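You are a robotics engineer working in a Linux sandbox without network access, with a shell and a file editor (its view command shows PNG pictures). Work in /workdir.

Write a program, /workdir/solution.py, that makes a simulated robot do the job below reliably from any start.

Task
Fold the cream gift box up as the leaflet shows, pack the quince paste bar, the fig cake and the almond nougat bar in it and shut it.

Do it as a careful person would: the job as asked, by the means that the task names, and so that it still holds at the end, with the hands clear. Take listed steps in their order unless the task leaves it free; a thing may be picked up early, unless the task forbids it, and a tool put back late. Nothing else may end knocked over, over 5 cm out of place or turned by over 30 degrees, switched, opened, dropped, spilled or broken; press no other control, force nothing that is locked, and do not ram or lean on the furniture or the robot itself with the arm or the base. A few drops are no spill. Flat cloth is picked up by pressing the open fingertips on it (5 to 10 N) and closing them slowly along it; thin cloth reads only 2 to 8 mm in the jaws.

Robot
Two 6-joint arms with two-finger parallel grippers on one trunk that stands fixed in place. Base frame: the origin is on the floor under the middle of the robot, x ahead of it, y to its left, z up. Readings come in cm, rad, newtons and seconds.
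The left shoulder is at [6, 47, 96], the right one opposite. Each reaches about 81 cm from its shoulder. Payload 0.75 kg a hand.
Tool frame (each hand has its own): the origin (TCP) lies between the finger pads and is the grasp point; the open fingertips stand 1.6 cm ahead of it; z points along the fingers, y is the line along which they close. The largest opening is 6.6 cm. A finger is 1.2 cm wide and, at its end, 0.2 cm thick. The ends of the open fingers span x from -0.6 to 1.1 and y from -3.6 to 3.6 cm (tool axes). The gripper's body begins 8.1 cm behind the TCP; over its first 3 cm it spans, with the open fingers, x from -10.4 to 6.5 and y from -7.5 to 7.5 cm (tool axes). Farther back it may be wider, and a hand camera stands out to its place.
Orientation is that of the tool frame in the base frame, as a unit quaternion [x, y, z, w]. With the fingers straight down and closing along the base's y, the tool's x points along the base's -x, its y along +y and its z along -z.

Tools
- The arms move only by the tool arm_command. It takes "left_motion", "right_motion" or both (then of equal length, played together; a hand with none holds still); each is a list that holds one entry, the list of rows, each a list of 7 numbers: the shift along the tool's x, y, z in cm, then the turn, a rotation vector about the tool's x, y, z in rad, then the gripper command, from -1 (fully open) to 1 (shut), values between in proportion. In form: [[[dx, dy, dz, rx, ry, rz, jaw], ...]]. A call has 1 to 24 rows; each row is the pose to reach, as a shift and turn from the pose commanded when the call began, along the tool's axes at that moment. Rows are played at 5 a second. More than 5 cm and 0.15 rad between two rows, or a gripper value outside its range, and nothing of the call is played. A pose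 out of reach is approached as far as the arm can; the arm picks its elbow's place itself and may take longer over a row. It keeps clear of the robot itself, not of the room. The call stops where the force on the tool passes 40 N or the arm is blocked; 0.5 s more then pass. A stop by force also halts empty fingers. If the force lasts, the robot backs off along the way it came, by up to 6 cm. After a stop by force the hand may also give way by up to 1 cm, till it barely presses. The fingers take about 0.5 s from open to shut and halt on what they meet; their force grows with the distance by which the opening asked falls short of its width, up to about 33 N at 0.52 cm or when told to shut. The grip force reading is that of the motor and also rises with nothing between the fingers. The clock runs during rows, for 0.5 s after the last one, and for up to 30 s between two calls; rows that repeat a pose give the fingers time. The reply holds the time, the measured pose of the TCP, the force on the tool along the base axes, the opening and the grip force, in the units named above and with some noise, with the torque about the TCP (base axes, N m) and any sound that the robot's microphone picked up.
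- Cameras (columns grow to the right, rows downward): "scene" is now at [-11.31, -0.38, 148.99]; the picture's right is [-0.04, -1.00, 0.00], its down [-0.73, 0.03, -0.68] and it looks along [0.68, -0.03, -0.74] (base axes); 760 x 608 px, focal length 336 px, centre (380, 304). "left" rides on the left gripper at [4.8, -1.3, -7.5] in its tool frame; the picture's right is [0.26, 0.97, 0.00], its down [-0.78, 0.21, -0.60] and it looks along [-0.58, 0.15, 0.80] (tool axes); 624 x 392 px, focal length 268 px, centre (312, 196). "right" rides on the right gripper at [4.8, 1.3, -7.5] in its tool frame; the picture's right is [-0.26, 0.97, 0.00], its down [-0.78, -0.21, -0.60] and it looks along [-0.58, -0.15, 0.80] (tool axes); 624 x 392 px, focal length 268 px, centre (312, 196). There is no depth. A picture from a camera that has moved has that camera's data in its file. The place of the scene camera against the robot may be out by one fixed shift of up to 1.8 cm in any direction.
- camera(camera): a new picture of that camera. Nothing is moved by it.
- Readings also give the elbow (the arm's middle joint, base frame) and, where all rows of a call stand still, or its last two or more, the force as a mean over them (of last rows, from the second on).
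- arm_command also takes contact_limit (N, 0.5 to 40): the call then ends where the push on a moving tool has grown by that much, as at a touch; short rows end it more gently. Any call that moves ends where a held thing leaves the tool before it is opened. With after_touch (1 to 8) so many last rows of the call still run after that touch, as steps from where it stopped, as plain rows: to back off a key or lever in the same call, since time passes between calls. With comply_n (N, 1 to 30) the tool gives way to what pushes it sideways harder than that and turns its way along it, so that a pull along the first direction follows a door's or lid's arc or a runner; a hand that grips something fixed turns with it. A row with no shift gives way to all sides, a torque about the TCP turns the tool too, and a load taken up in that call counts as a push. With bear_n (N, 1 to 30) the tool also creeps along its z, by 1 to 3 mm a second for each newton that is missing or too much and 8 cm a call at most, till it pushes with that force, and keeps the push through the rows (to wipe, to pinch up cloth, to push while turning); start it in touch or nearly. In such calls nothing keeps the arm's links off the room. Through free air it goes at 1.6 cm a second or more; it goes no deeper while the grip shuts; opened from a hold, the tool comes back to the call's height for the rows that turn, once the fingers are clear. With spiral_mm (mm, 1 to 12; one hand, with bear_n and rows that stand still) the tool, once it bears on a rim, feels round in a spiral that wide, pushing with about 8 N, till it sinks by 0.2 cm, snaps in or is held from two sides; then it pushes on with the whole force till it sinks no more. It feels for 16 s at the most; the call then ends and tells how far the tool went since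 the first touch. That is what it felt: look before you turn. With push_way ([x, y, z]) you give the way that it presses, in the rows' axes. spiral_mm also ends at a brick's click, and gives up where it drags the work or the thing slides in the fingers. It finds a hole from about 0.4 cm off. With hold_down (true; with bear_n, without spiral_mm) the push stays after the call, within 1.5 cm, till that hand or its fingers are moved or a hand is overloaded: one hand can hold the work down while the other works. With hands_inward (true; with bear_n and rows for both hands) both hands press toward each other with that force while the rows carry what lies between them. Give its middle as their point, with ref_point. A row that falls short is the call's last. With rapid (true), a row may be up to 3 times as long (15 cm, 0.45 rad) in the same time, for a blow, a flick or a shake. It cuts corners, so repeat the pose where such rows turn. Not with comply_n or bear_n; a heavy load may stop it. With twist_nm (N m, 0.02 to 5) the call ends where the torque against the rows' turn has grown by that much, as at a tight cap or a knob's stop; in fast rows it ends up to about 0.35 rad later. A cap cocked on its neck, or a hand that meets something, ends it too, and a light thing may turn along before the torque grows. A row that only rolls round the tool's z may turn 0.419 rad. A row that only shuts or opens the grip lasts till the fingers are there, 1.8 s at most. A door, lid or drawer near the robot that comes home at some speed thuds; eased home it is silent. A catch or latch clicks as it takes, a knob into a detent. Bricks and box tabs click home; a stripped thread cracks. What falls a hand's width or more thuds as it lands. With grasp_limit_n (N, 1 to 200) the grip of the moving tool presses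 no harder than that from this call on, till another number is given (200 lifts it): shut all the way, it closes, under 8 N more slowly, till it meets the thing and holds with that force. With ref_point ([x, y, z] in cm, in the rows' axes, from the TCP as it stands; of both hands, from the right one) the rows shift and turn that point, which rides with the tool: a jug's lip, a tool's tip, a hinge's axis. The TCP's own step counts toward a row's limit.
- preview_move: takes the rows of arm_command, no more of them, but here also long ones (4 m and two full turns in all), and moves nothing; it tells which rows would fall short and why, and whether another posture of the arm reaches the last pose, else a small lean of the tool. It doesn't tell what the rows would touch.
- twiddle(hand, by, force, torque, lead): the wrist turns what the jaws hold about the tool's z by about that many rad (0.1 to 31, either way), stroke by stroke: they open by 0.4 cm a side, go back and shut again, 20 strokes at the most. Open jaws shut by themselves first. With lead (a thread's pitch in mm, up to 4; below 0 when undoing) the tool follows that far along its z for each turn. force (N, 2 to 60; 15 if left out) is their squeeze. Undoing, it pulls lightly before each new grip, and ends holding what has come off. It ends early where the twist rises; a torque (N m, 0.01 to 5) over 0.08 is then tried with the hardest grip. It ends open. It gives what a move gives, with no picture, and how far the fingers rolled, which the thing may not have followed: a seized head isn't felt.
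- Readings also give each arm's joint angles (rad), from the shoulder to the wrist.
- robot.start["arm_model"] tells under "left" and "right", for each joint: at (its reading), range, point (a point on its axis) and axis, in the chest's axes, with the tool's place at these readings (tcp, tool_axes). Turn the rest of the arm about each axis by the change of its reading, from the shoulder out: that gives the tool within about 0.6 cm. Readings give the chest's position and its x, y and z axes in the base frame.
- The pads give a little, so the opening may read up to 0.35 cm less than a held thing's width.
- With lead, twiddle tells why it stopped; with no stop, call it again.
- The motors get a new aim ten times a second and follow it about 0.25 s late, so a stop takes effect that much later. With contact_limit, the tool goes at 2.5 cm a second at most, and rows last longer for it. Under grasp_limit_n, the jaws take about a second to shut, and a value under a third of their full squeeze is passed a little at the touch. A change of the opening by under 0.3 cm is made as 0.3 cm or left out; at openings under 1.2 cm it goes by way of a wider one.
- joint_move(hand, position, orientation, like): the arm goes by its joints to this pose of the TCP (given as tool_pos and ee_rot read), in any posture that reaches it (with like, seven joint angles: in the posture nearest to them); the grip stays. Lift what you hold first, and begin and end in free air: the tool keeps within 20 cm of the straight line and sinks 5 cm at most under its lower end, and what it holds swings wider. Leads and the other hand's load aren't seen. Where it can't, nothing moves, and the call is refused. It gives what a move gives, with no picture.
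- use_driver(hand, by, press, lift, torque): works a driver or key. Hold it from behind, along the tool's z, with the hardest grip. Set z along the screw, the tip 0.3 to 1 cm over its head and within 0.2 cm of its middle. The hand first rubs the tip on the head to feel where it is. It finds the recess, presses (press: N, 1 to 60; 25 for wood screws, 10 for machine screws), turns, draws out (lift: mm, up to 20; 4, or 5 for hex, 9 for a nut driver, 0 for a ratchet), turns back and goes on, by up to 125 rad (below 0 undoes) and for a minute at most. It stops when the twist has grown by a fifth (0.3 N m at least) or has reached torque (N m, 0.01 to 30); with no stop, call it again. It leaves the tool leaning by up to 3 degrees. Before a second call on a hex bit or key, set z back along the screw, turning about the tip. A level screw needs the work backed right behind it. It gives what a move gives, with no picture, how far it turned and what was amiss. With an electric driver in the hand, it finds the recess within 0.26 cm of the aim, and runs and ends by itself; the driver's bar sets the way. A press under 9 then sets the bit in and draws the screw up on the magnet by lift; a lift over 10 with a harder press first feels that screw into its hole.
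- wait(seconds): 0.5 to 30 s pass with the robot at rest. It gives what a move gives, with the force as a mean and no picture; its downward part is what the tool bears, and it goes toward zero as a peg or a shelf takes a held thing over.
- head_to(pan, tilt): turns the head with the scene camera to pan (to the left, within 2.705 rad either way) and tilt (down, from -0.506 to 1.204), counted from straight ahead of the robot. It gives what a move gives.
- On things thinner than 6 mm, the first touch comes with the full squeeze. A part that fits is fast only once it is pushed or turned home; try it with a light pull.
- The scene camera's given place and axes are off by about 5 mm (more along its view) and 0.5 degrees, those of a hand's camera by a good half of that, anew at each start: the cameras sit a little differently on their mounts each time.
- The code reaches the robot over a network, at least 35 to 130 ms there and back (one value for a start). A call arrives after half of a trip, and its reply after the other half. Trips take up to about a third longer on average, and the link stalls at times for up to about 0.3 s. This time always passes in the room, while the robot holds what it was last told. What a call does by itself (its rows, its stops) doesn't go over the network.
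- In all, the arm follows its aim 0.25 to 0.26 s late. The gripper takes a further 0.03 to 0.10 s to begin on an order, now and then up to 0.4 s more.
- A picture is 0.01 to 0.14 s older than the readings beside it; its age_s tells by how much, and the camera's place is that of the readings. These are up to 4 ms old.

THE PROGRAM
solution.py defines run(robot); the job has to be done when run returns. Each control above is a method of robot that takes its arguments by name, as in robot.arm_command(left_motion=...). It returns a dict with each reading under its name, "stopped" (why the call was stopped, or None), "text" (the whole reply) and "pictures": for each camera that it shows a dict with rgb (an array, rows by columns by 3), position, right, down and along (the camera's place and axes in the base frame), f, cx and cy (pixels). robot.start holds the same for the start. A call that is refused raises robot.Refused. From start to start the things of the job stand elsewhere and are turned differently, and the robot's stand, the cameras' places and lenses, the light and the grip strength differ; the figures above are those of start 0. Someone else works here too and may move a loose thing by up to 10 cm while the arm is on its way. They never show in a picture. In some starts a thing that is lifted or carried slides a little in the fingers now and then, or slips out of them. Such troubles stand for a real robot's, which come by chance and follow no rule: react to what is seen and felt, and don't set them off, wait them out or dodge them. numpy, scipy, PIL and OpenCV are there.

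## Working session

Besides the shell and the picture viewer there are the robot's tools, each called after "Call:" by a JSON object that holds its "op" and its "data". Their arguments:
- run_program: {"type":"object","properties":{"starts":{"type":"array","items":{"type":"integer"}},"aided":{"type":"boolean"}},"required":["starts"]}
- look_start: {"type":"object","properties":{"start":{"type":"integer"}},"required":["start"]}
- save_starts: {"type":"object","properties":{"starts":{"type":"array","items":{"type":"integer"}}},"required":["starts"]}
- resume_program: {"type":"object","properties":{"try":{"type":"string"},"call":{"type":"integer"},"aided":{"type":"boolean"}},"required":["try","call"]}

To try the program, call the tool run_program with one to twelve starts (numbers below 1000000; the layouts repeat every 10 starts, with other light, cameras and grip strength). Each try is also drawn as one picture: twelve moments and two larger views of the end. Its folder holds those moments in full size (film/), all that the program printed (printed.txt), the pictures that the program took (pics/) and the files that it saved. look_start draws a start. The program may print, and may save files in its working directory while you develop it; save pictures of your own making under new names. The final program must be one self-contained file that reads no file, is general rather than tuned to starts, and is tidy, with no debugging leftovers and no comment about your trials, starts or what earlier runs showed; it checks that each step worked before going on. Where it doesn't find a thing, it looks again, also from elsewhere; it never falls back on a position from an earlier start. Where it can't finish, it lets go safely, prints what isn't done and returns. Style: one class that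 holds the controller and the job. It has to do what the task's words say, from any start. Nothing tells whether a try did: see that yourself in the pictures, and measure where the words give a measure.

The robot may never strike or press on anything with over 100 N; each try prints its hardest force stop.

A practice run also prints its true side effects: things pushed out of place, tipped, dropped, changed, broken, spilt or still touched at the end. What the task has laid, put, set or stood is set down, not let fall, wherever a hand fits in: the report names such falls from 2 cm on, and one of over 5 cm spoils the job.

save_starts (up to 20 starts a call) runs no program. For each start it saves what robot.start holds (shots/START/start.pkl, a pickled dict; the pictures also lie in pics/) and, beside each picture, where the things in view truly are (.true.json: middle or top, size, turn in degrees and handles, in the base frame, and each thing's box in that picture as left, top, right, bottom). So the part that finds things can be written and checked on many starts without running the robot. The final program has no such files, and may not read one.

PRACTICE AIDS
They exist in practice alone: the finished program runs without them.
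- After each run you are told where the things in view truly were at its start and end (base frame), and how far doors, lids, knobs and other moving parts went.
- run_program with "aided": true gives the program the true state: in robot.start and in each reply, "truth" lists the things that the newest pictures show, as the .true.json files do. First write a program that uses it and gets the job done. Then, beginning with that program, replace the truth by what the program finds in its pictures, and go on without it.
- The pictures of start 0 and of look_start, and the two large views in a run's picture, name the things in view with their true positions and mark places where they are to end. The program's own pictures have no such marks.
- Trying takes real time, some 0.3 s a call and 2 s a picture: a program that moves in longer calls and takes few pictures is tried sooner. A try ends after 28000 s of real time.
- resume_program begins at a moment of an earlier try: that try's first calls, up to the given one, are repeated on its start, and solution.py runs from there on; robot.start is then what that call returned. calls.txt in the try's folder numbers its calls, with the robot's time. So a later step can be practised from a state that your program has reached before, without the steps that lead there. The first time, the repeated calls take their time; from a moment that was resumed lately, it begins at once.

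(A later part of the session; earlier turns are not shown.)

```bash
cd /workdir && wc -l src/*.py && cat src/a_head.py src/b_core.py
```

```text
  375 src/a_head.py
  430 src/b_core.py
  402 src/c_fold.py
  145 src/d_pack.py
  125 src/e_shut.py
   71 src/f_job.py
  106 src/z_dev.py
 1654 total
"""Folds a roll-end gift box from its flat blank, packs three sweets in it and shuts it.

Lengths are in cm, angles in degrees (joint angles in rad), forces in N. The box frame has its
origin on the table under the middle of the box's floor, u to the right, v to the lid, z up.
"""
import itertools

import cv2
import numpy as np
from scipy.ndimage import gaussian_filter, map_coordinates
from scipy.optimize import least_squares
from scipy.spatial.transform import Rotation

HANDS = {"left": -1, "right": 1}
OTHER = {"left": "right", "right": "left"}
UP = np.array([0.0, 0.0, 1.0])


class Failure(Exception):
    """A step of the job could not be done."""


class OutOfReach(Failure):
    """An arm cannot take the pose asked of it."""


def unit(v):
    return np.asarray(v, float) / np.linalg.norm(v)


def wrap(angle, period=360.0):
    return (angle + period / 2) % period - period / 2


def cosd(angle):
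    return np.cos(np.radians(angle))


def sind(angle):
    return np.sin(np.radians(angle))


def rx(angle):
    c, s = cosd(angle), sind(angle)
    return np.array([[1, 0, 0], [0, c, -s], [0, s, c]])


def ry(angle):
    c, s = cosd(angle), sind(angle)
    return np.array([[c, 0, s], [0, 1, 0], [-s, 0, c]])


def rz(angle):
    c, s = cosd(angle), sind(angle)
    return np.array([[c, -s, 0], [s, c, 0], [0, 0, 1]])


def from_rotvec(v):
    return cv2.Rodrigues(np.array(v, float))[0]


def to_rotvec(matrix):
    return Rotation.from_matrix(matrix).as_rotvec()


# ---------------------------------------------------------------------------------------- arms

SHOULDER = np.array([6.0, -47.0, 96.0])
MIRROR = np.diag([1.0, -1.0, 1.0])
FINGERS_DOWN = np.diag([-1.0, 1.0, -1.0])
FLANGE = np.array([[0.0, 0, 1], [0, 1, 0], [-1, 0, 0]])
TIP = np.array([0.36, 0.0, 1.6])  # midway between the fingertips, in the tool frame
OPEN = 6.6
HAND_CORNERS = np.array([(x, y, z) for x, reach, z in ((-10.4, 2.3, -9.5), (-2.8, 7.5, -8.1), (2.5, 7.5, -8.1), (6.5, 2.4, -7.2))
                         for y in (-reach, reach)])
JOINT_LAG = np.array([0.002, 0.0135, 0.007, 0.003, 0.003, 0.003])  # friction over stiffness
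JOINT_SAG = np.array([0.0, 0.013, -0.006, 0.0, 0.005, 0.0])
JOINT_STIFFNESS = np.array([85.0, 280.0, 270.0, 45.0, 100.0, 15.0])  # N m / rad


def lean(azimuth, elevation, roll=0.0):
    """Tool axes with the wrist in this direction from the fingertips; at roll 0 the jaws are level."""
    return rz(azimuth + 180) @ ry(elevation - 90) @ FINGERS_DOWN @ rz(roll)


def forward(hand, q):
    """Fingertip point and tool axes at these joint angles."""
    a = np.degrees(q)
    upper = rz(a[0]) @ ry(a[1])
    fore = upper @ ry(a[2] - 90)
    axes = fore @ rx(a[3]) @ ry(a[4]) @ rx(a[5]) @ FLANGE
    tip = SHOULDER + upper @ [6, 0, 30] + fore @ [30, 0, 0] + axes @ (TIP + [0, 0, 20])
    return (MIRROR @ tip, MIRROR @ axes @ MIRROR) if hand == "left" else (tip, axes)


def inverse(hand, tip, axes):
    """Joint angles for this fingertip point and these tool axes."""
    if hand == "left":
        tip, axes = MIRROR @ tip, MIRROR @ axes @ MIRROR
    wrist = tip - axes @ (TIP + [0, 0, 20]) - SHOULDER
    upper, fore, crook = np.hypot(6, 30), 30.0, np.arctan2(6, 30)
    if np.linalg.norm(wrist) > 59.9:
        raise OutOfReach(f"the {hand} arm is too short")
    bend = np.arccos((wrist @ wrist - upper ** 2 - fore ** 2) / (2 * upper * fore))
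    waist = np.arctan2(wrist[1], wrist[0])
    shoulder = (np.arctan2(np.hypot(*wrist[:2]), wrist[2]) - crook
                - np.arctan2(fore * np.sin(bend), upper + fore * np.cos(bend)))
    local = (rz(np.degrees(waist)) @ ry(np.degrees(shoulder + bend + crook) - 90)).T @ axes
    pitch = np.arccos(np.clip(local[0, 2], -1, 1))
    twist = np.arctan2(local[1, 2], -local[2, 2])
    jaws = (rx(np.degrees(twist)) @ ry(np.degrees(pitch))).T @ local[:, 1]
    roll = np.arctan2(jaws[2], jaws[1])
    if shoulder > 1.17 or not 0.1 < pitch < 2.12 or max(abs(twist), abs(roll)) > 2.95:
        raise OutOfReach(f"a joint of the {hand} arm is at its limit: {np.round([shoulder, twist, pitch, roll], 2)}")
    return np.array([waist, shoulder, bend + crook, twist, pitch, roll])


def command_row(start, end, jaw):
    """The row of an arm command that leads from one (tip, axes) to another."""
    shift = start[1].T @ (end[0] - end[1] @ TIP - start[0]) + TIP
    return np.r_[shift, to_rotvec(start[1].T @ end[1]), np.clip(1 - 2 * jaw / OPEN, -1, 1)].tolist()


def levers(hand, q):
    """For each joint, how the fingertip point moves per radian."""
    tip = forward(hand, q)[0]
    return np.array([forward(hand, q + 1e-5 * e)[0] - tip for e in np.eye(6)]) / 1e-5


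# ----------------------------------------------------------------------------------------- box

CARD = 0.3
HALF_DEPTH = 5.75
LID_HINGE = np.array([0.0, 5.8, 5.43])
FRONT = np.array([0.0, -1.0, 0.0])


def both_halves(points):
    return points + [(-u, v) for u, v in points[::-1]]


def make_panels():
    """Each panel's parent, a point on its crease, the way outward from it, and its flat outline."""
    panels = {
        "floor": (None, (0, 0), (1, 0), both_halves([(10.33, -5.75), (10.33, 5.75)])),
        "front": ("floor", (0, -5.75), (0, -1), both_halves([(9.98, -11.05), (9.98, -5.75)])),
        "back": ("floor", (0, 5.75), (0, 1), both_halves([(9.98, 5.75), (9.98, 11.03)])),
        "lid": ("back", (0, 11.03), (0, 1), both_halves([(9.2, 11.03), (9.2, 22.2)])),
        "tuck": ("lid", (0, 22.2), (0, 1), both_halves([(8.85, 22.2), (8.85, 25.2), (8.3, 26.4), (7.0, 26.95)])),
    }
    ear = [(9.98, 5.95), (15.0, 5.95), (15.5, 6.2), (15.5, 9.3), (12.8, 10.7), (9.98, 10.95)]
    for hand, side in HANDS.items():
        for name, parent, outline in (
                ("front ear", "front", [(u, -v) for u, v in ear]),
                ("back ear", "back", ear),
                ("outer", "floor", [(10.33, -5.75), (15.64, -5.75), (15.64, 5.75), (10.33, 5.75)]),
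                ("top", f"{hand} outer", [(15.64, -5.6), (16.3, -5.6), (16.3, 5.6), (15.64, 5.6)]),
                ("inner", f"{hand} top", [(16.3, -5.45), (21.6, -5.3), (21.6, 5.3), (16.3, 5.45)]),
                ("wing", "lid", [(9.2, 11.1), (11.2, 12.2), (13.0, 14.6), (13.8, 17.2), (13.8, 20.3), (9.2, 21.6)])):
            panels[f"{hand} {name}"] = (parent, (side * outline[0][0], 0), (side, 0),
                                        [(side * u, v) for u, v in outline])
    return {name: (parent, np.array([*point, CARD / 2]), np.array([*way, 0.0]),
                   np.array([(u, v, CARD / 2) for u, v in outline]))
            for name, (parent, point, way, outline) in panels.items()}


PANELS = make_panels()


def panel_frames(folds):
    """For each panel, the turn and shift that take its flat points to where these folds put them."""
    frames = {None: (np.eye(3), np.zeros(3))}
    for name, (parent, point, way, _) in PANELS.items():
        turn, shift = frames[parent]
        fold = from_rotvec(np.array([way[1], -way[0], 0]) * np.radians(folds.get(name, 0.0)))
        frames[name] = (turn @ fold, shift + turn @ (point - fold @ point))
    return frames


def rim_samples(outline, spacing=0.4):
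    """Points along a convex outline, with the edge's direction and its outward normal at each."""
    rows = []
    for a, b in zip(outline, np.roll(outline, -1, 0)):
        count = int(np.linalg.norm(b - a) / spacing)
        normal = np.cross(unit(b - a), UP)
        normal *= np.sign(normal @ (a - outline.mean(0)))
        rows += [(a + (b - a) * (k + 0.5) / count, unit(b - a), normal) for k in range(count)]
    return np.array(rows)


RIMS = {name: rim_samples(panel[3]) for name, panel in PANELS.items()}
RIM_OWNER = np.concatenate([np.full(len(rim), k) for k, rim in enumerate(RIMS.values())])
RIM = np.concatenate(list(RIMS.values()))


def folded(folds, points, owners):
    """Flat points of the blank, each on the panel with that number, after folding."""
    frames = panel_frames(folds)
    turns = np.array([frames[name][0] for name in PANELS])
    shifts = np.array([frames[name][1] for name in PANELS])
    return np.einsum("nij,nj->ni", turns[owners], points) + shifts[owners]


# ------------------------------------------------------------------------------------ pictures

# outlines of the two fingertips as the right hand's camera sees them, in the tool frame
FINGER_OUTLINES = np.array([[(0.6, 4.15, 1.62), (0.88, 3.3, 1.62), (-0.16, 3.3, 1.62), (-1.21, 3.68, 1.62)],
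                            [(0.6, -4.37, 1.62), (0.88, -3.3, 1.62), (-0.16, -3.3, 1.62), (-1.3, -4.04, 1.62)]])


def project(view, pose, points):
    """Pixels of these points for a camera at this pose (position, axes); nan behind the camera."""
    d = (points - pose[0]) @ pose[1]
    depth = np.where(d[..., 2:] > 1.0, d[..., 2:], np.nan)
    return view["centre"] + view["f"] * d[..., :2] / depth


def on_plane(view, pose, pixels, height):
    """The points at this height that these pixels show; far away for pixels above the horizon."""
    rays = (pixels - view["centre"]) / view["f"] @ pose[1][:, :2].T + pose[1][:, 2]
    return pose[0] + rays * (height - pose[0][2]) / np.minimum(rays[..., 2:], -1e-3)


def sample(image, pixels):
    pixels = np.nan_to_num(pixels, nan=-9.0)
    return map_coordinates(image, [pixels[..., 1], pixels[..., 0]], order=1, cval=0.0)


def silhouette(view, pose, folds):
    """Mask of the pixels that the card covers."""
    mask = np.zeros(view["blue"].shape, np.uint8)
    frames = panel_frames(folds)
    for name, panel in PANELS.items():
        turn, shift = frames[name]
        corners = np.concatenate([panel[3] + CARD / 2 * UP, panel[3] - CARD / 2 * UP]) @ turn.T + shift
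        pixels = project(view, pose, corners)
        if np.isfinite(pixels).all():
            cv2.fillConvexPoly(mask, cv2.convexHull(np.int32(pixels * 16)), 1, shift=4)
    return mask


def match_rim(view, pose, folds, reach):
    """Finds the card's edge against the table within reach pixels of where it is expected.

    Returns the flat points that were found, their panels, their pixels and the edge's normals.
    """
    def seen(points):
        return project(view, pose, folded(folds, points, RIM_OWNER))

    middle = seen(RIM[:, 0])
    normal = (seen(RIM[:, 0] + 0.05 * RIM[:, 1]) - middle)[:, ::-1] * [1, -1]
    normal /= np.linalg.norm(normal, axis=1, keepdims=True) + 1e-9
    normal *= np.sign(((seen(RIM[:, 0] + 0.05 * RIM[:, 2]) - middle) * normal).sum(1))[:, None]
    face = np.sign(((seen(RIM[:, 0] + 0.05 * UP) - middle) * normal).sum(1))
    points = RIM[:, 0] + np.nan_to_num(face)[:, None] * CARD / 2 * UP
    pixels = seen(points)
    covered = silhouette(view, pose, folds).astype(np.float32)
    keep = np.isfinite(pixels + normal).all(1)
    keep &= (sample(covered, pixels + 2 * normal) < 0.3) & (sample(covered, pixels + 4 * normal) < 0.3)
    points, owners, pixels, normal = points[keep], RIM_OWNER[keep], pixels[keep], normal[keep]

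    steps = np.arange(-reach - 3, reach + 3.1, 0.5)
    line = pixels[:, None] + normal[:, None] * steps[:, None]
    blue, card, wood = (sample(view[key], line) for key in ("blue", "card", "wood"))
    drop = (blue[:, 4:-8] - blue[:, 8:-4]) * (card[:, :-12] > 0.5) * (wood[:, 12:] > 0.5)
    best = np.argmax(drop * np.exp(-0.5 * (steps[6:-6] / reach) ** 2), 1).clip(1, drop.shape[1] - 2)
    before, peak, after = (drop[np.arange(len(best)), best + k] for k in (-1, 0, 1))
    offset = steps[6:-6][best] + 0.5 * np.clip(0.5 * (before - after) / np.minimum(before - 2 * peak + after, -1e-3), -1, 1)
    good = peak > 14
    return points[good], owners[good], (pixels + normal * offset[:, None])[good], normal[good]


def edge_support(view, slopes, pose, folds, names):
    """How much of the rim of these panels, and of those that hang on them, lies on edges in the picture."""
    family = set(names)
    for child, panel in PANELS.items():
        family |= {child} if panel[0] in family else set()
    own = np.isin(RIM_OWNER, [k for k, panel in enumerate(PANELS) if panel in family])
    first, second = (project(view, pose, folded(folds, RIM[own, 0] + k * RIM[own, 1], RIM_OWNER[own])) for k in (0, 0.4))
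    along = np.nan_to_num(second - first)
    length = np.linalg.norm(along, axis=1)
    normal = along[:, ::-1] * [1, -1] / (length[:, None] + 1e-9)
    reach = 2 if view["camera"] in HANDS else 1
    right, down = (sample(slope, first[:, None] + normal[:, None] * np.arange(-reach, reach + 1)[:, None])
                   for slope in slopes)
    across = abs(right * normal[:, :1] + down * normal[:, 1:]) - 0.5 * abs(right * normal[:, 1:] - down * normal[:, :1])
    return (across.max(1) / 0.04).clip(0, 1) @ np.minimum(length, 1)


def align(views, state, spread, reaches):
    """Fits the parameters x so that the card's outline lies on its edges in all the views.

    state(x) gives the cameras' poses in the box frame and the folds; spread is how far each
    parameter may well be from zero. Returns x, its covariance and the number of edge points that fit.
    """
    x = np.zeros(len(spread))
    prior = np.diag(1 / np.square(spread))
    information, fitting = prior, 0
    for reach in reaches:
        poses, folds = state(x)
        matches = [match_rim(view, pose, folds, reach) for view, pose in zip(views, poses)]

        def errors(y):
            poses, folds = state(y)
            return np.nan_to_num(np.concatenate([
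                ((project(view, pose, folded(folds, points, owners)) - pixels) * normal).sum(1)
                for view, pose, (points, owners, pixels, normal) in zip(views, poses, matches)]))

        error = errors(x)
        slopes = np.column_stack([(errors(x + 1e-3 * s * e) - error) / (1e-3 * s)
                                  for s, e in zip(spread, np.eye(len(x)))])
        for _ in range(5):
            weight = 0.2 / ((0.2 * reach) ** 2 + error ** 2)
            information = slopes.T @ (slopes * weight[:, None]) + prior
            step = -np.linalg.solve(information, slopes.T @ (weight * error) + prior @ x)
            x, error = x + step, error + slopes @ step
        fitting = int((abs(error) < 1.0).sum())
    return x, np.linalg.inv(information), fitting


def find_finger(view, pixels):
    """How far a fingertip's outline lies in the picture from these pixels."""
    points, normals = [], []
    for a, b in zip(pixels, pixels[1:]):
        normal = unit((b - a)[::-1] * [1, -1])
        normals += [normal * np.sign(normal @ (a - pixels.mean(0)))] * 12
        points += list(a + (b - a) * np.linspace(0.1, 0.9, 12)[:, None])
    points, normals = np.array(points), np.array(normals)
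    shift = np.zeros(2)
    for span, step in ((24, 1.0), (1.2, 0.15)):
        grid = shift + np.array(list(itertools.product(np.arange(-span, span + 0.01, step), repeat=2)))
        inside, outside = (sample(view["red"], grid[:, None] + points + k * normals) for k in (-1, 1))
< truncated lines 342-554 >
...balanced and split into the layers that the searches use."""
        picture = self.robot.camera(camera=camera)["pictures"][camera]
        rgb = gaussian_filter(picture["rgb"].astype(np.float32), (0.7, 0.7, 0))
        bright = (rgb[..., 0] > 150) & (rgb[..., 2] > 0.64 * rgb[..., 0])
        if camera not in self.white and bright.sum() > 3000:
            self.white[camera] = np.median(rgb[bright], 0)
        red, green, blue = np.moveaxis(rgb * 205 / self.white.get(camera, np.array([210, 200, 180])), -1, 0)
        axes = Rotation.from_matrix(np.column_stack([picture[key] for key in ("right", "down", "along")])).as_matrix()
        view = {"camera": camera, "f": picture["f"], "centre": np.array([picture["cx"], picture["cy"]]) - 0.5,
                "mount": (np.array(picture["position"]), axes), "q": None,
                "red": red, "green": green, "blue": blue,
                "card": np.float32((blue > 0.66 * red) & (red > 78) & (green > 0.8 * red)),
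                "wood": np.float32((blue < 0.6 * red) & (red > 40) & (green < 0.88 * red))}
        if camera in HANDS:
            view["q"] = self.joints(camera)
            tip, tool = forward(camera, view["q"])
            view["mount"] = (tool.T @ (view["mount"][0] - tip) + TIP, tool.T @ axes)
        return view

    @staticmethod
    def mounted(view, error):
        return view["mount"][0] + error[:3], view["mount"][1] @ from_rotvec(error[3:])

    def camera_pose(self, view, offset=None, mount_error=None):
        """Where the camera truly was, in the base frame."""
        camera = view["camera"]
        position, axes = self.mounted(view, (mount_error or self.mount_error)[camera])
        if camera not in HANDS:
            return position, axes
        tip, tool = forward(camera, view["q"] + (offset or self.offset)[camera])
        return tip + tool @ (position - TIP), tool @ axes

    @staticmethod
    def in_box_frame(pose, origin, yaw):
        return rz(-yaw) @ (pose[0] - origin), rz(-yaw) @ pose[1]

    def search_blank(self, view):
        """Looks for the flat blank's shape all over the table, and for the table's height by its size."""
        pose, best = self.camera_pose(view), (0.0, None, None)
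        heights = [self.origin[2]] if self.stations else np.arange(66.0, 84.0, 2.0)
        shapes = {}
        for yaw in range(-180, 180, 4):
            shape = np.zeros((65, 65), np.uint8)
            for panel in PANELS.values():
                cv2.fillConvexPoly(shape, np.int32(((panel[3] @ rz(yaw).T)[:, 1::-1] + 32) * 16), 1, shift=4)
            ring = cv2.dilate(shape, np.ones((7, 7), np.uint8)) - shape
            shapes[yaw] = np.float32(shape / shape.sum() - ring / ring.sum())
        for height in heights:
            signs = np.float32(to_table(view, pose, height, "card", 1.0) - to_table(view, pose, height, "wood", 1.0))
            for yaw, shape in shapes.items():
                _, score, _, (column, row) = cv2.minMaxLoc(cv2.matchTemplate(signs, shape, cv2.TM_CCORR))
                if score > best[0]:
                    best = (score, np.array([MAP_X[0] + row + 32, MAP_Y[0] + column + 32, height]), yaw)
        if best[0] < 0.85:
            return False
        _, self.origin, self.yaw = best
        return self.track([view], reaches=(6, 4, 3, 2), slack=2.0) > 60

    def track(self, views, free=(), reaches=(12, 8, 5, 3, 2), slack=1.0):
        """Refines the box's place and the folds named in free; returns how many edge points agree."""
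        cameras = [self.camera_pose(view) for view in views]

        def unpack(x):
            return (self.origin + [x[0], x[1], 0], self.yaw + x[2],
                    {**self.folds, **{name: self.folds.get(name, 0.0) + d for name, d in zip(free, x[3:])}})

        def state(x):
            origin, yaw, folds = unpack(x)
            return [self.in_box_frame(camera, origin, yaw) for camera in cameras], folds

        x, _, fitting = align(views, state, np.r_[slack, slack, 3 * slack, [6.0] * len(free)], reaches)
        self.origin, self.yaw, self.folds = unpack(x)
        return fitting

    def sight(self, view):
        """Notes where the camera stood against the flat blank, and where it saw the fingertips."""
        position, axes = self.in_box_frame(self.camera_pose(view), self.origin, self.yaw)
        own = view["camera"] in HANDS

        def state(x):
            return [(position + x[:3], from_rotvec(x[3:]) @ axes)], {}

        spread = [1.0] * 3 + [0.06] * 3 if own else [3.0] * 3 + [0.04] * 3
        x, covariance, fitting = align([view], state, np.array(spread),
                                       (35, 25, 15, 8, 5, 3, 2) if own else (6, 4, 3, 2))
        note = {key: view[key] for key in ("camera", "q", "mount", "f", "centre")}
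        if fitting > 45:
            noise = np.diag(np.square([0.05] * 3 + [0.002] * 3)) if own else 0.0
            self.sightings.append({**note, "pose": state(x)[0][0], "station": len(self.stations) - 1,
                                   "weight": np.linalg.inv(np.linalg.cholesky(covariance + noise))})
        if own and self.width(view["camera"]) > OPEN - 0.1:
            for outline in FINGER_OUTLINES * [1, HANDS[view["camera"]], 1]:
                pixels = project(view, view["mount"], outline)
                self.fingertips.append({**note, "point": outline[1:3].mean(0), "pixel": find_finger(view, pixels)
                                        + project(view, view["mount"], outline[1:3].mean(0))})

    def calibrate(self):
        """Fits joint offsets, camera mounts, table height and the blank's places to all the sightings."""
        spread = np.r_[[0.04] * 12, ([0.25] * 3 + [0.005] * 3) * 2, [1.2] * 3 + [0.009] * 3]

        def unpack(x):
            return (dict(zip(HANDS, x[:12].reshape(2, 6))), dict(zip(self.mount_error, x[12:30].reshape(3, 6))),
                    x[30], x[31:].reshape(-1, 3))

        def errors(x):
            offset, mount_error, height, stations = unpack(x)
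            rows = [x[:30] / spread]
            for note in self.sightings:
                bx, by, yaw = stations[note["station"]]
                position, axes = self.in_box_frame(self.camera_pose(note, offset, mount_error), [bx, by, height], yaw)
                rows.append(note["weight"] @ np.r_[position - note["pose"][0], to_rotvec(axes @ note["pose"][1].T)])
            for note in self.fingertips:
                mount = self.mounted(note, mount_error[note["camera"]])
                rows.append((project(note, mount, note["point"]) - note["pixel"]) / 1.5)
            return np.concatenate(rows)

        start = np.r_[np.ravel(list(self.offset.values())), np.ravel(list(self.mount_error.values())),
                      self.origin[2], np.ravel(self.stations)]
        fit = least_squares(errors, start, loss="soft_l1", f_scale=2.0, x_scale="jac", max_nfev=30)
        offset, self.mount_error, height, stations = unpack(fit.x)
        for hand in HANDS:
            self.goal[hand] = self.goal[hand] + offset[hand] - self.offset[hand]
        self.offset, self.stations = offset, list(stations)
        self.origin, self.yaw = np.array([*stations[-1][:2], height]), stations[-1][2]
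        return fit

    def find_blank(self):
        """Finds the flat blank in the scene camera, moving the arms out of the way if need be."""
        for attempt in range(3):
            view = self.take("scene")
            if self.search_blank(view):
                return view
            self.fly({hand: (*self.room_pose(hand, (26, -44, 99 + 3 * attempt - self.origin[2]), -170, 85), OPEN) for hand in HANDS})
        raise Failure("the flat box is not to be seen")

    def survey(self, poses):
        """Takes pictures of the blank from these poses of both hands and calibrates the robot with them."""
        for _ in range(3):
            view = self.find_blank()
            origin, yaw, count = self.origin, self.yaw, len(self.sightings)
            self.stations.append(np.array([*origin[:2], yaw]))
            self.sight(view)
            for pose in poses:
                self.fly({hand: (*self.room_pose(hand, *pose), OPEN) for hand in HANDS})
                for hand in HANDS:
                    self.sight(self.take(hand))
            self.park()
            self.find_blank()
            if np.linalg.norm(self.origin - origin) < 0.3 and abs(wrap(self.yaw - yaw)) < 1.0:
                return self.calibrate()
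            del self.sightings[count:], self.stations[-1]
        raise Failure("the box does not lie still")

    def map_table(self, view):
        """Notes the part of the table that is seen to be there, and where the things at its back begin."""
        pose = self.camera_pose(view)
        wood = np.uint8((to_table(view, pose, self.origin[2], "wood", 1.0) > 0.5) & (abs(np.arange(*MAP_Y)) < 48))
        _, labels, stats, _ = cv2.connectedComponentsWithStats(cv2.morphologyEx(wood, cv2.MORPH_OPEN, np.ones((3, 3))))
        areas = stats[1:, cv2.CC_STAT_AREA]
        rows, columns = np.nonzero(np.isin(labels, 1 + np.flatnonzero(areas > 0.25 * areas.max())))
        self.table = cv2.convexHull(np.float32(np.c_[rows + MAP_X[0], columns + MAP_Y[0]]))
        blank = silhouette(view, self.in_box_frame(pose, self.origin, self.yaw), self.folds)
        view["other"] = view["card"] * (1 - cv2.dilate(blank, np.ones((7, 7), np.uint8)))
        x = np.arange(*MAP_X, 0.5)
        middle = abs(np.arange(*MAP_Y, 0.5)) < 25
        blocked = (to_table(view, pose, self.origin[2], "other")[:, middle] > 0.5).sum(1) > 16
        self.far = x[np.argmax((blocked & (x > 50)) | (x > 80))]

    # ------------------------------------------------------------------------- moving the blank

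    def work_place(self):
        """Origin and yaw for the box, lid away from the robot; the flat blank lies a little askew, to leave room for the hand."""
        x = max(37.0, self.table[..., 0].min() + 8.5)
        if self.folds.get("back", 0) > 30:
            return np.array([x + 0.5, 0.0, self.origin[2]]), -90.0
        if self.folds.get("front", 0) > 22:
            return np.array([min(self.far - 28.0, x - 0.5), -1.0, self.origin[2]]), -90.0
        return np.array([min(self.far - 28.8, x - 0.5), 2.0, self.origin[2]]), -76.0

    def blank_path(self, middle, turn, count):
        """The blank's origin and yaw while its middle goes straight to this place and it turns so far."""
        start = self.at(BLANK_MIDDLE)
        return [(start + part * (middle - start) - rz(self.yaw + part * turn) @ BLANK_MIDDLE, self.yaw + part * turn)
                for part in np.linspace(0, 1, count)]

    def plan_drag(self, middle, turn):
        """The two points, as far apart as can be, by which the hands can take the blank along that path."""
        path = self.blank_path(middle, turn, 4)
        farthest = [(origin + RIM[::4, 0] @ rz(yaw).T)[:, 0].max() for origin, yaw in path]
        if max(farthest) > max(self.far - 1.0, farthest[0] + 0.1):
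            return None
        tracks = {hand: [] for hand in HANDS}
        for hand, point in itertools.product(HANDS, PRESS_POINTS):
            track = np.array([origin + rz(yaw) @ point for origin, yaw in path])
            try:
                for tip in track:
                    inverse(hand, tip, self.drag_axes(hand))
            except OutOfReach:
                continue
            if all(tip[0] > 28 and cv2.pointPolygonTest(self.table, tuple(map(float, tip[:2])), True) > 1 for tip in track):
                tracks[hand].append((point, track))
        pairs = [(np.linalg.norm(a - b), {"left": a, "right": b})
                 for (a, left), (b, right) in itertools.product(tracks["left"], tracks["right"])
                 if (left - right)[:, 1].min() > 9]
        apart, points = max(pairs, key=lambda pair: pair[0], default=(0, None))
        return points if apart > 22 or abs(turn) < 15 else None

    def drag_axes(self, hand):
        return self.room_pose(hand, (0, 0, 0), -112, 58)[1]

    def drag(self, points, middle, turn):
        """Presses two fingertips on the blank and slides it over the table."""
        path = self.blank_path(middle, turn, 9)
        tracks = {hand: np.array([origin + rz(yaw) @ point for origin, yaw in path]) + 0.3 * UP
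                  for hand, point in points.items()}
        self.fly({hand: (track[0] + 7 * UP, self.drag_axes(hand), 0.0) for hand, track in tracks.items()})
        self.move_both({hand: [(track[0] + 1.5 * UP,)] for hand, track in tracks.items()}, step=1.5, settle=True)
        self.move_both({hand: [(track[0],), (None, None, None, -10 * UP)] for hand, track in tracks.items()}, step=0.5)
        pace = max(np.linalg.norm(np.diff(track, axis=0), axis=1).max() for track in tracks.values())
        paths = {}
        for hand, track in tracks.items():
            fine = np.array([np.interp(np.linspace(0, 8, int(8 * pace) + 4), range(9), c) for c in track.T]).T
            paths[hand] = [(b, None, None, 5 * (b - a) / (np.linalg.norm(b - a) + 0.05) - 10 * UP)
                           for a, b in zip(fine, fine[1:])]
        self.play({hand: [(inverse(hand, tip, self.drag_axes(hand)), 0.0, push) for tip, _, _, push in path]
                   for hand, path in paths.items()}, hold=1)
        self.move_both({hand: [(self.where(hand)[0], None, None, np.zeros(3)), (self.where(hand)[0] + 7 * UP,)]
                        for hand in HANDS}, step=2.0)
        self.origin, self.yaw = path[-1]

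    def place_blank(self):
        """Slides and turns the flat blank to where both arms can work on it, with its lid away from the robot."""
        for _ in range(12):
            self.map_table(self.find_blank())
            origin, yaw = self.work_place()
            goal, needed = origin + rz(yaw) @ BLANK_MIDDLE, wrap(yaw - self.yaw)
            pivot = np.array([min(self.far - 26.5, 43.0), 0.0, self.origin[2]])
            if abs(needed) < 4 and np.linalg.norm(self.origin - origin) < 1.5:
                return
            for limit in (60, 48, 36, 24, 12, 0):
                turn = np.clip(needed, -limit, limit)
                middle = goal if turn == needed else pivot
                points = self.plan_drag(middle, turn)
                if points:
                    self.drag(points, middle, turn)
                    self.park()
                    break
        raise Failure("the flat box could not be brought into place")

    def prepare(self):
        self.robot.head_to(pan=0.0, tilt=0.95)
        self.park()
        self.survey([((36, -14, 20), -130, 85, 0), ((42, -15, 16), -100, 62, 35), ((33, -13, 17), -130, 60, 80)])
        self.map_table(self.find_blank())
        self.mark("surveyed")
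        self.clear_room()
        self.mark("cleared")
        self.place_blank()
        self.survey([((38, -17, 9), -90, 35, 90), ((48, -14, 11), -90, 45, 90), ((36, -11, 11), -110, 65, 0),
                     ((38, -12, 13), -150, 55, 60)])
        self.ready = True
```

```bash
cd /workdir && sed -n 338,375p src/a_head.py && sed -n 1,185p src/b_core.py
```

```text
# ------------------------------------------------------------------------------------- packets

WRAPPERS = {"quince paste bar": (0.585, 0.304, 0.111), "fig cake": (0.385, 0.23, 0.385),
            "almond nougat bar": (0.308, 0.452, 0.24)}  # shares of red, green and blue
PACKET = np.array([7.8, 4.2, 2.1])


def grasp_height(axes):
    """How far over the table the fingertips' middle has to be, so that the lower one keeps off it."""
    return 0.8 + 0.6 * abs(axes[2, 1])


def match_packet(view, pose, name, middle, span, cell, yaws):
    """Looks for a packet's top, a white label in a frame of its wrapper's colour, within span of this point.

    Returns how well it fits, and the x, y and yaw at which it fits best.
    """
    half, reach = int(6 / cell), int((span + 6) / cell)
    x, y = np.mgrid[-reach:reach + 1, -reach:reach + 1] * cell
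    pixels = project(view, pose, middle + np.dstack([x, y, 0 * x]))
    rgb = np.dstack([sample(view[key], pixels) for key in ("red", "green", "blue")])
    light = rgb.sum(2)
    wrapper, white = (np.clip(1.6 - np.linalg.norm(rgb / (light[..., None] + 1) - colour, axis=2) / 0.06, 0, 1)
                      for colour in (WRAPPERS[name], 1 / 3))
    layers = np.float32(np.dstack([wrapper, white * np.clip(light / 200 - 0.7, 0, 1)]))
    x, y = np.mgrid[-half:half + 1, -half:half + 1] * cell
    best = (0.0, None)
    for yaw in yaws:
        along, across = abs(x * cosd(yaw) + y * sind(yaw)), abs(y * cosd(yaw) - x * sind(yaw))
        top, label = (np.clip(np.minimum(part * PACKET[0] - along, part * PACKET[1] - across) / cell + 0.5, 0, 1)
                      for part in (0.5, 0.35))
        round_it = np.maximum(along - PACKET[0] / 2, across - PACKET[1] / 2) > 1.4
        frame, label, round_it = (mask / mask.sum() for mask in (top - label, label, round_it))
        shape = np.float32(np.dstack([frame + 0.2 * label - round_it, 0.8 * label - 0.6 * frame - 0.2 * round_it]))
        _, score, _, (column, row) = cv2.minMaxLoc(cv2.matchTemplate(layers, shape, cv2.TM_CCORR))
        if score > best[0]:
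            best = (score, np.array([*(middle[:2] + (np.array([row, column]) + half - reach) * cell), yaw]))
    return best


def to_table(view, pose, height, key, cell=0.5):
    """A layer of the view as a map of the plane at this height: rows along x, columns along y."""
    x, y = np.meshgrid(np.arange(*MAP_X, cell), np.arange(*MAP_Y, cell), indexing="ij")
    return sample(view[key], project(view, pose, np.stack([x, y, np.full_like(x, height)], -1)))


MAP_X, MAP_Y = (-10.0, 95.0), (-70.0, 70.0)
PRESS_POINTS = [np.array([side * u, v, CARD]) for side in (-1, 1) for u, v in (
    (19, 0), (13, 0), (12.7, -8.3), (12.7, 8.3), (11.3, 18), (6, 24.5), (7, -8.4), (7, 13), (7, 0))]
BLANK_MIDDLE = np.array([0.0, 6.0, 0.0])
HOLD_FORCE = 17.0
SLOTS = (-5.4, 0.0, 5.4)  # u of the packets in the box
ASIDE = np.array([22.0, -3.0, 15.0])  # where a hand is clear of the box, in the box frame


class BoxPacker:
    """Drives both arms and does the job."""

    def __init__(self, robot):
        self.robot = robot
        self.reading = robot.start
        self.offset = {hand: np.zeros(6) for hand in HANDS}  # true joint angles less the readings
        self.mount_error = {camera: np.zeros(6) for camera in (*HANDS, "scene")}
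        self.white = {}
        self.goal, self.aim, self.way, self.push, self.jaw = {}, {}, {}, {}, {}
        for hand in HANDS:
            self.resync(hand)
            self.jaw[hand] = self.width(hand)
        self.sightings, self.fingertips, self.stations = [], [], []
        self.origin, self.yaw, self.folds = np.zeros(3), 0.0, {}
        self.clicks, self.latched, self.ready = 0, set(), False

    # ------------------------------------------------------------------------------------ motion

    def joints(self, hand):
        return np.array(self.reading[f"{hand}_joint angles"])[[0, 1, 3, 4, 5, 6]]

    def width(self, hand):
        return self.reading[f"{hand}_gripper_width"]

    def where(self, hand):
        return forward(hand, self.joints(hand) + self.offset[hand])

    def resync(self, hand):
        """Takes the arm's measured posture as its commanded one, as the robot does after a stop."""
        self.goal[hand] = self.joints(hand) + self.offset[hand]
        self.aim[hand] = self.joints(hand) - JOINT_SAG
        self.way[hand], self.push[hand] = np.zeros(6), np.zeros(3)

    def rows(self, hand, waypoints, step):
        """Straight lines through the waypoints (tip, axes, jaw, push), cut into rows; None keeps a value."""
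        last = [*forward(hand, self.goal[hand]), self.jaw[hand], self.push[hand]]
        rows = []
        for waypoint in waypoints:
            tip, axes, jaw, push = [old if new is None else np.asarray(new, float)
                                    for old, new in itertools.zip_longest(last, waypoint)]
            turn = to_rotvec(last[1].T @ axes)
            count = int(np.ceil(max(1, np.linalg.norm(tip - last[0]) / step - 1e-6, np.linalg.norm(turn) / 0.11,
                                    np.linalg.norm(push - last[3]) / 5)))
            for part in np.arange(1, count + 1) / count:
                q = inverse(hand, last[0] + part * (tip - last[0]), last[1] @ from_rotvec(part * turn))
                rows.append((q, last[2] + part * (jaw - last[2]), last[3] + part * (push - last[3])))
            last = [tip, axes, jaw, push]
        return rows

    def joint_rows(self, hand, tip, axes, jaw):
        """Rows for a straight flight in which the wrist's joints turn evenly, so that it cannot flip."""
        start, end = self.goal[hand], inverse(hand, tip, axes)
        first = last = forward(hand, start)
        rows, q = [], start
        for part in np.linspace(0, 1, 300)[1:-1]:
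            q = q + (end - start) / 299
            q[:3] += np.linalg.solve(levers(hand, q)[:3].T, first[0] + part * (tip - first[0]) - forward(hand, q)[0])
            pose = forward(hand, q)
            if np.linalg.norm(pose[0] - last[0]) > 3.0 or np.linalg.norm(to_rotvec(last[1].T @ pose[1])) > 0.1:
                rows.append((q, jaw, np.zeros(3)))
                last = pose
        return rows + [(end, jaw, np.zeros(3))]

    def play(self, paths, hold=0, settle=False, **options):
        """Plays rows on one arm or both, leading each joint by its friction; False after a stop."""
        length = max(map(len, paths.values())) + hold
        for first in range(0, length, 24):
            motions = {}
            for hand, path in paths.items():
                start, motion = forward(hand, self.aim[hand]), []
                for k in range(first, min(first + 24, length)):
                    q, jaw, push = path[min(k, len(path) - 1)]
                    self.way[hand] = np.clip(self.way[hand] + (q - self.goal[hand]) / 0.002, -1, 1)
                    self.aim[hand] = (q - self.offset[hand] - JOINT_SAG + JOINT_LAG * self.way[hand]
                                      + levers(hand, q) @ push / 100 / JOINT_STIFFNESS)
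                    self.goal[hand], self.jaw[hand], self.push[hand] = q, float(jaw), push
                    motion.append(command_row(start, forward(hand, self.aim[hand]), jaw))
                motions[f"{hand}_motion"] = [motion]
            try:
                self.reading = self.robot.arm_command(**motions, **options)
            except self.robot.Refused as refusal:
                raise Failure(f"a move was refused: {refusal}") from refusal
            self.clicks += self.reading["text"].partition("heard:")[2].count("click")
            if self.reading["stopped"] or "out of reach" in self.reading["text"]:
                for hand in paths:
                    self.resync(hand)
                return False
        if settle:
            for hand in paths:
                error = self.joints(hand) + self.offset[hand] - self.goal[hand]
                self.aim[hand] = self.aim[hand] + 0.7 * error * (abs(self.way[hand]) > 0.99)
        return True

    def can_follow(self, hand, postures):
        """Asks the robot whether the arm can pass through these joint angles without meeting the robot itself."""
        postures = [*np.linspace(self.goal[hand], postures[0], 7)[1:-1], *postures]
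        motion = [command_row(forward(hand, self.aim[hand]), forward(hand, q - self.offset[hand] - JOINT_SAG), OPEN)
                  for q in postures]
        try:
            return "fall short" not in self.robot.preview_move(**{f"{hand}_motion": [motion]})["text"]
        except self.robot.Refused:
            return False

    def move(self, hand, *waypoints, step=3.0, **options):
        return self.play({hand: self.rows(hand, waypoints, step)}, **options)

    def touch(self, hand, *waypoints, **options):
        """A move that has to reach its end."""
        if not self.move(hand, *waypoints, **options):
            raise Failure(f"the {hand} hand was stopped")

    def move_both(self, waypoints, step=3.0, **options):
        """Moves the hands together, so that they pass each of their waypoints at the same time."""
        return self.play({hand: self.rows(hand, points, step) for hand, points in waypoints.items()}, **options)

    def fly(self, targets):
        """Takes hands through free air to (tip, axes, jaw)."""
        paths = {}
        for hand, target in targets.items():
            try:
                paths[hand] = self.rows(hand, [target], 3.5)
                if abs(np.diff([self.goal[hand]] + [row[0] for row in paths[hand]], axis=0)).max() > 0.3:
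                    raise OutOfReach("the wrist would flip")
            except OutOfReach:
                paths[hand] = self.joint_rows(hand, *target[:3])
        if not self.play(paths, hold=1, settle=True):
            raise Failure("an arm was stopped on its way")

    def at(self, point):
        return self.origin + rz(self.yaw) @ point

    def pose(self, hand, point, axes, jaw=0.0, finger=(0, 0, 0), push=(0, 0, 0)):
        """A waypoint from values in the box frame, given as for the right hand and mirrored for the left.

        The point is midway between the fingertips, or on the one that lies more in the direction finger.
        """
        flip = rz(self.yaw) @ np.diag([HANDS[hand], 1.0, 1.0])
        tip = point - axes[:, 1] * np.sign(axes[:, 1] @ finger) * jaw / 2
        return self.origin + flip @ tip, flip @ axes @ np.diag([1.0, HANDS[hand], 1.0]), jaw, flip @ push

    def room_pose(self, hand, point, azimuth, elevation, roll=0.0):
        """The same from values in the base frame, with the height counted from the table."""
        flip = MIRROR if hand == "left" else np.eye(3)
        return flip @ point + self.origin[2] * UP, flip @ lean(azimuth, elevation, roll) @ flip

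    def park(self):
        self.fly({hand: (*self.room_pose(hand, (27, -41, 99 - self.origin[2]), -160, 85), OPEN) for hand in HANDS})

    # ------------------------------------------------------------------------------------ seeing

    def take(self, camera):
        """A new picture, white-balanced and split into the layers that the searches use."""
        picture = self.robot.camera(camera=camera)["pictures"][camera]
        rgb = gaussian_filter(picture["rgb"].astype(np.float32), (0.7, 0.7, 0))
        bright = (rgb[..., 0] > 150) & (rgb[..., 2] > 0.64 * rgb[..., 0])
        if camera not in self.white and bright.sum() > 3000:
            self.white[camera] = np.median(rgb[bright], 0)
        red, green, blue = np.moveaxis(rgb * 205 / self.white.get(camera, np.array([210, 200, 180])), -1, 0)
        axes = Rotation.from_matrix(np.column_stack([picture[key] for key in ("right", "down", "along")])).as_matrix()
        view = {"camera": camera, "f": picture["f"], "centre": np.array([picture["cx"], picture["cy"]]) - 0.5,
                "mount": (np.array(picture["position"]), axes), "q": None,
                "red": red, "green": green, "blue": blue,
                "card": np.float32((blue > 0.66 * red) & (red > 78) & (green > 0.8 * red)),
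                "wood": np.float32((blue < 0.6 * red) & (red > 40) & (green < 0.88 * red))}
        if camera in HANDS:
            view["q"] = self.joints(camera)
            tip, tool = forward(camera, view["q"])
```

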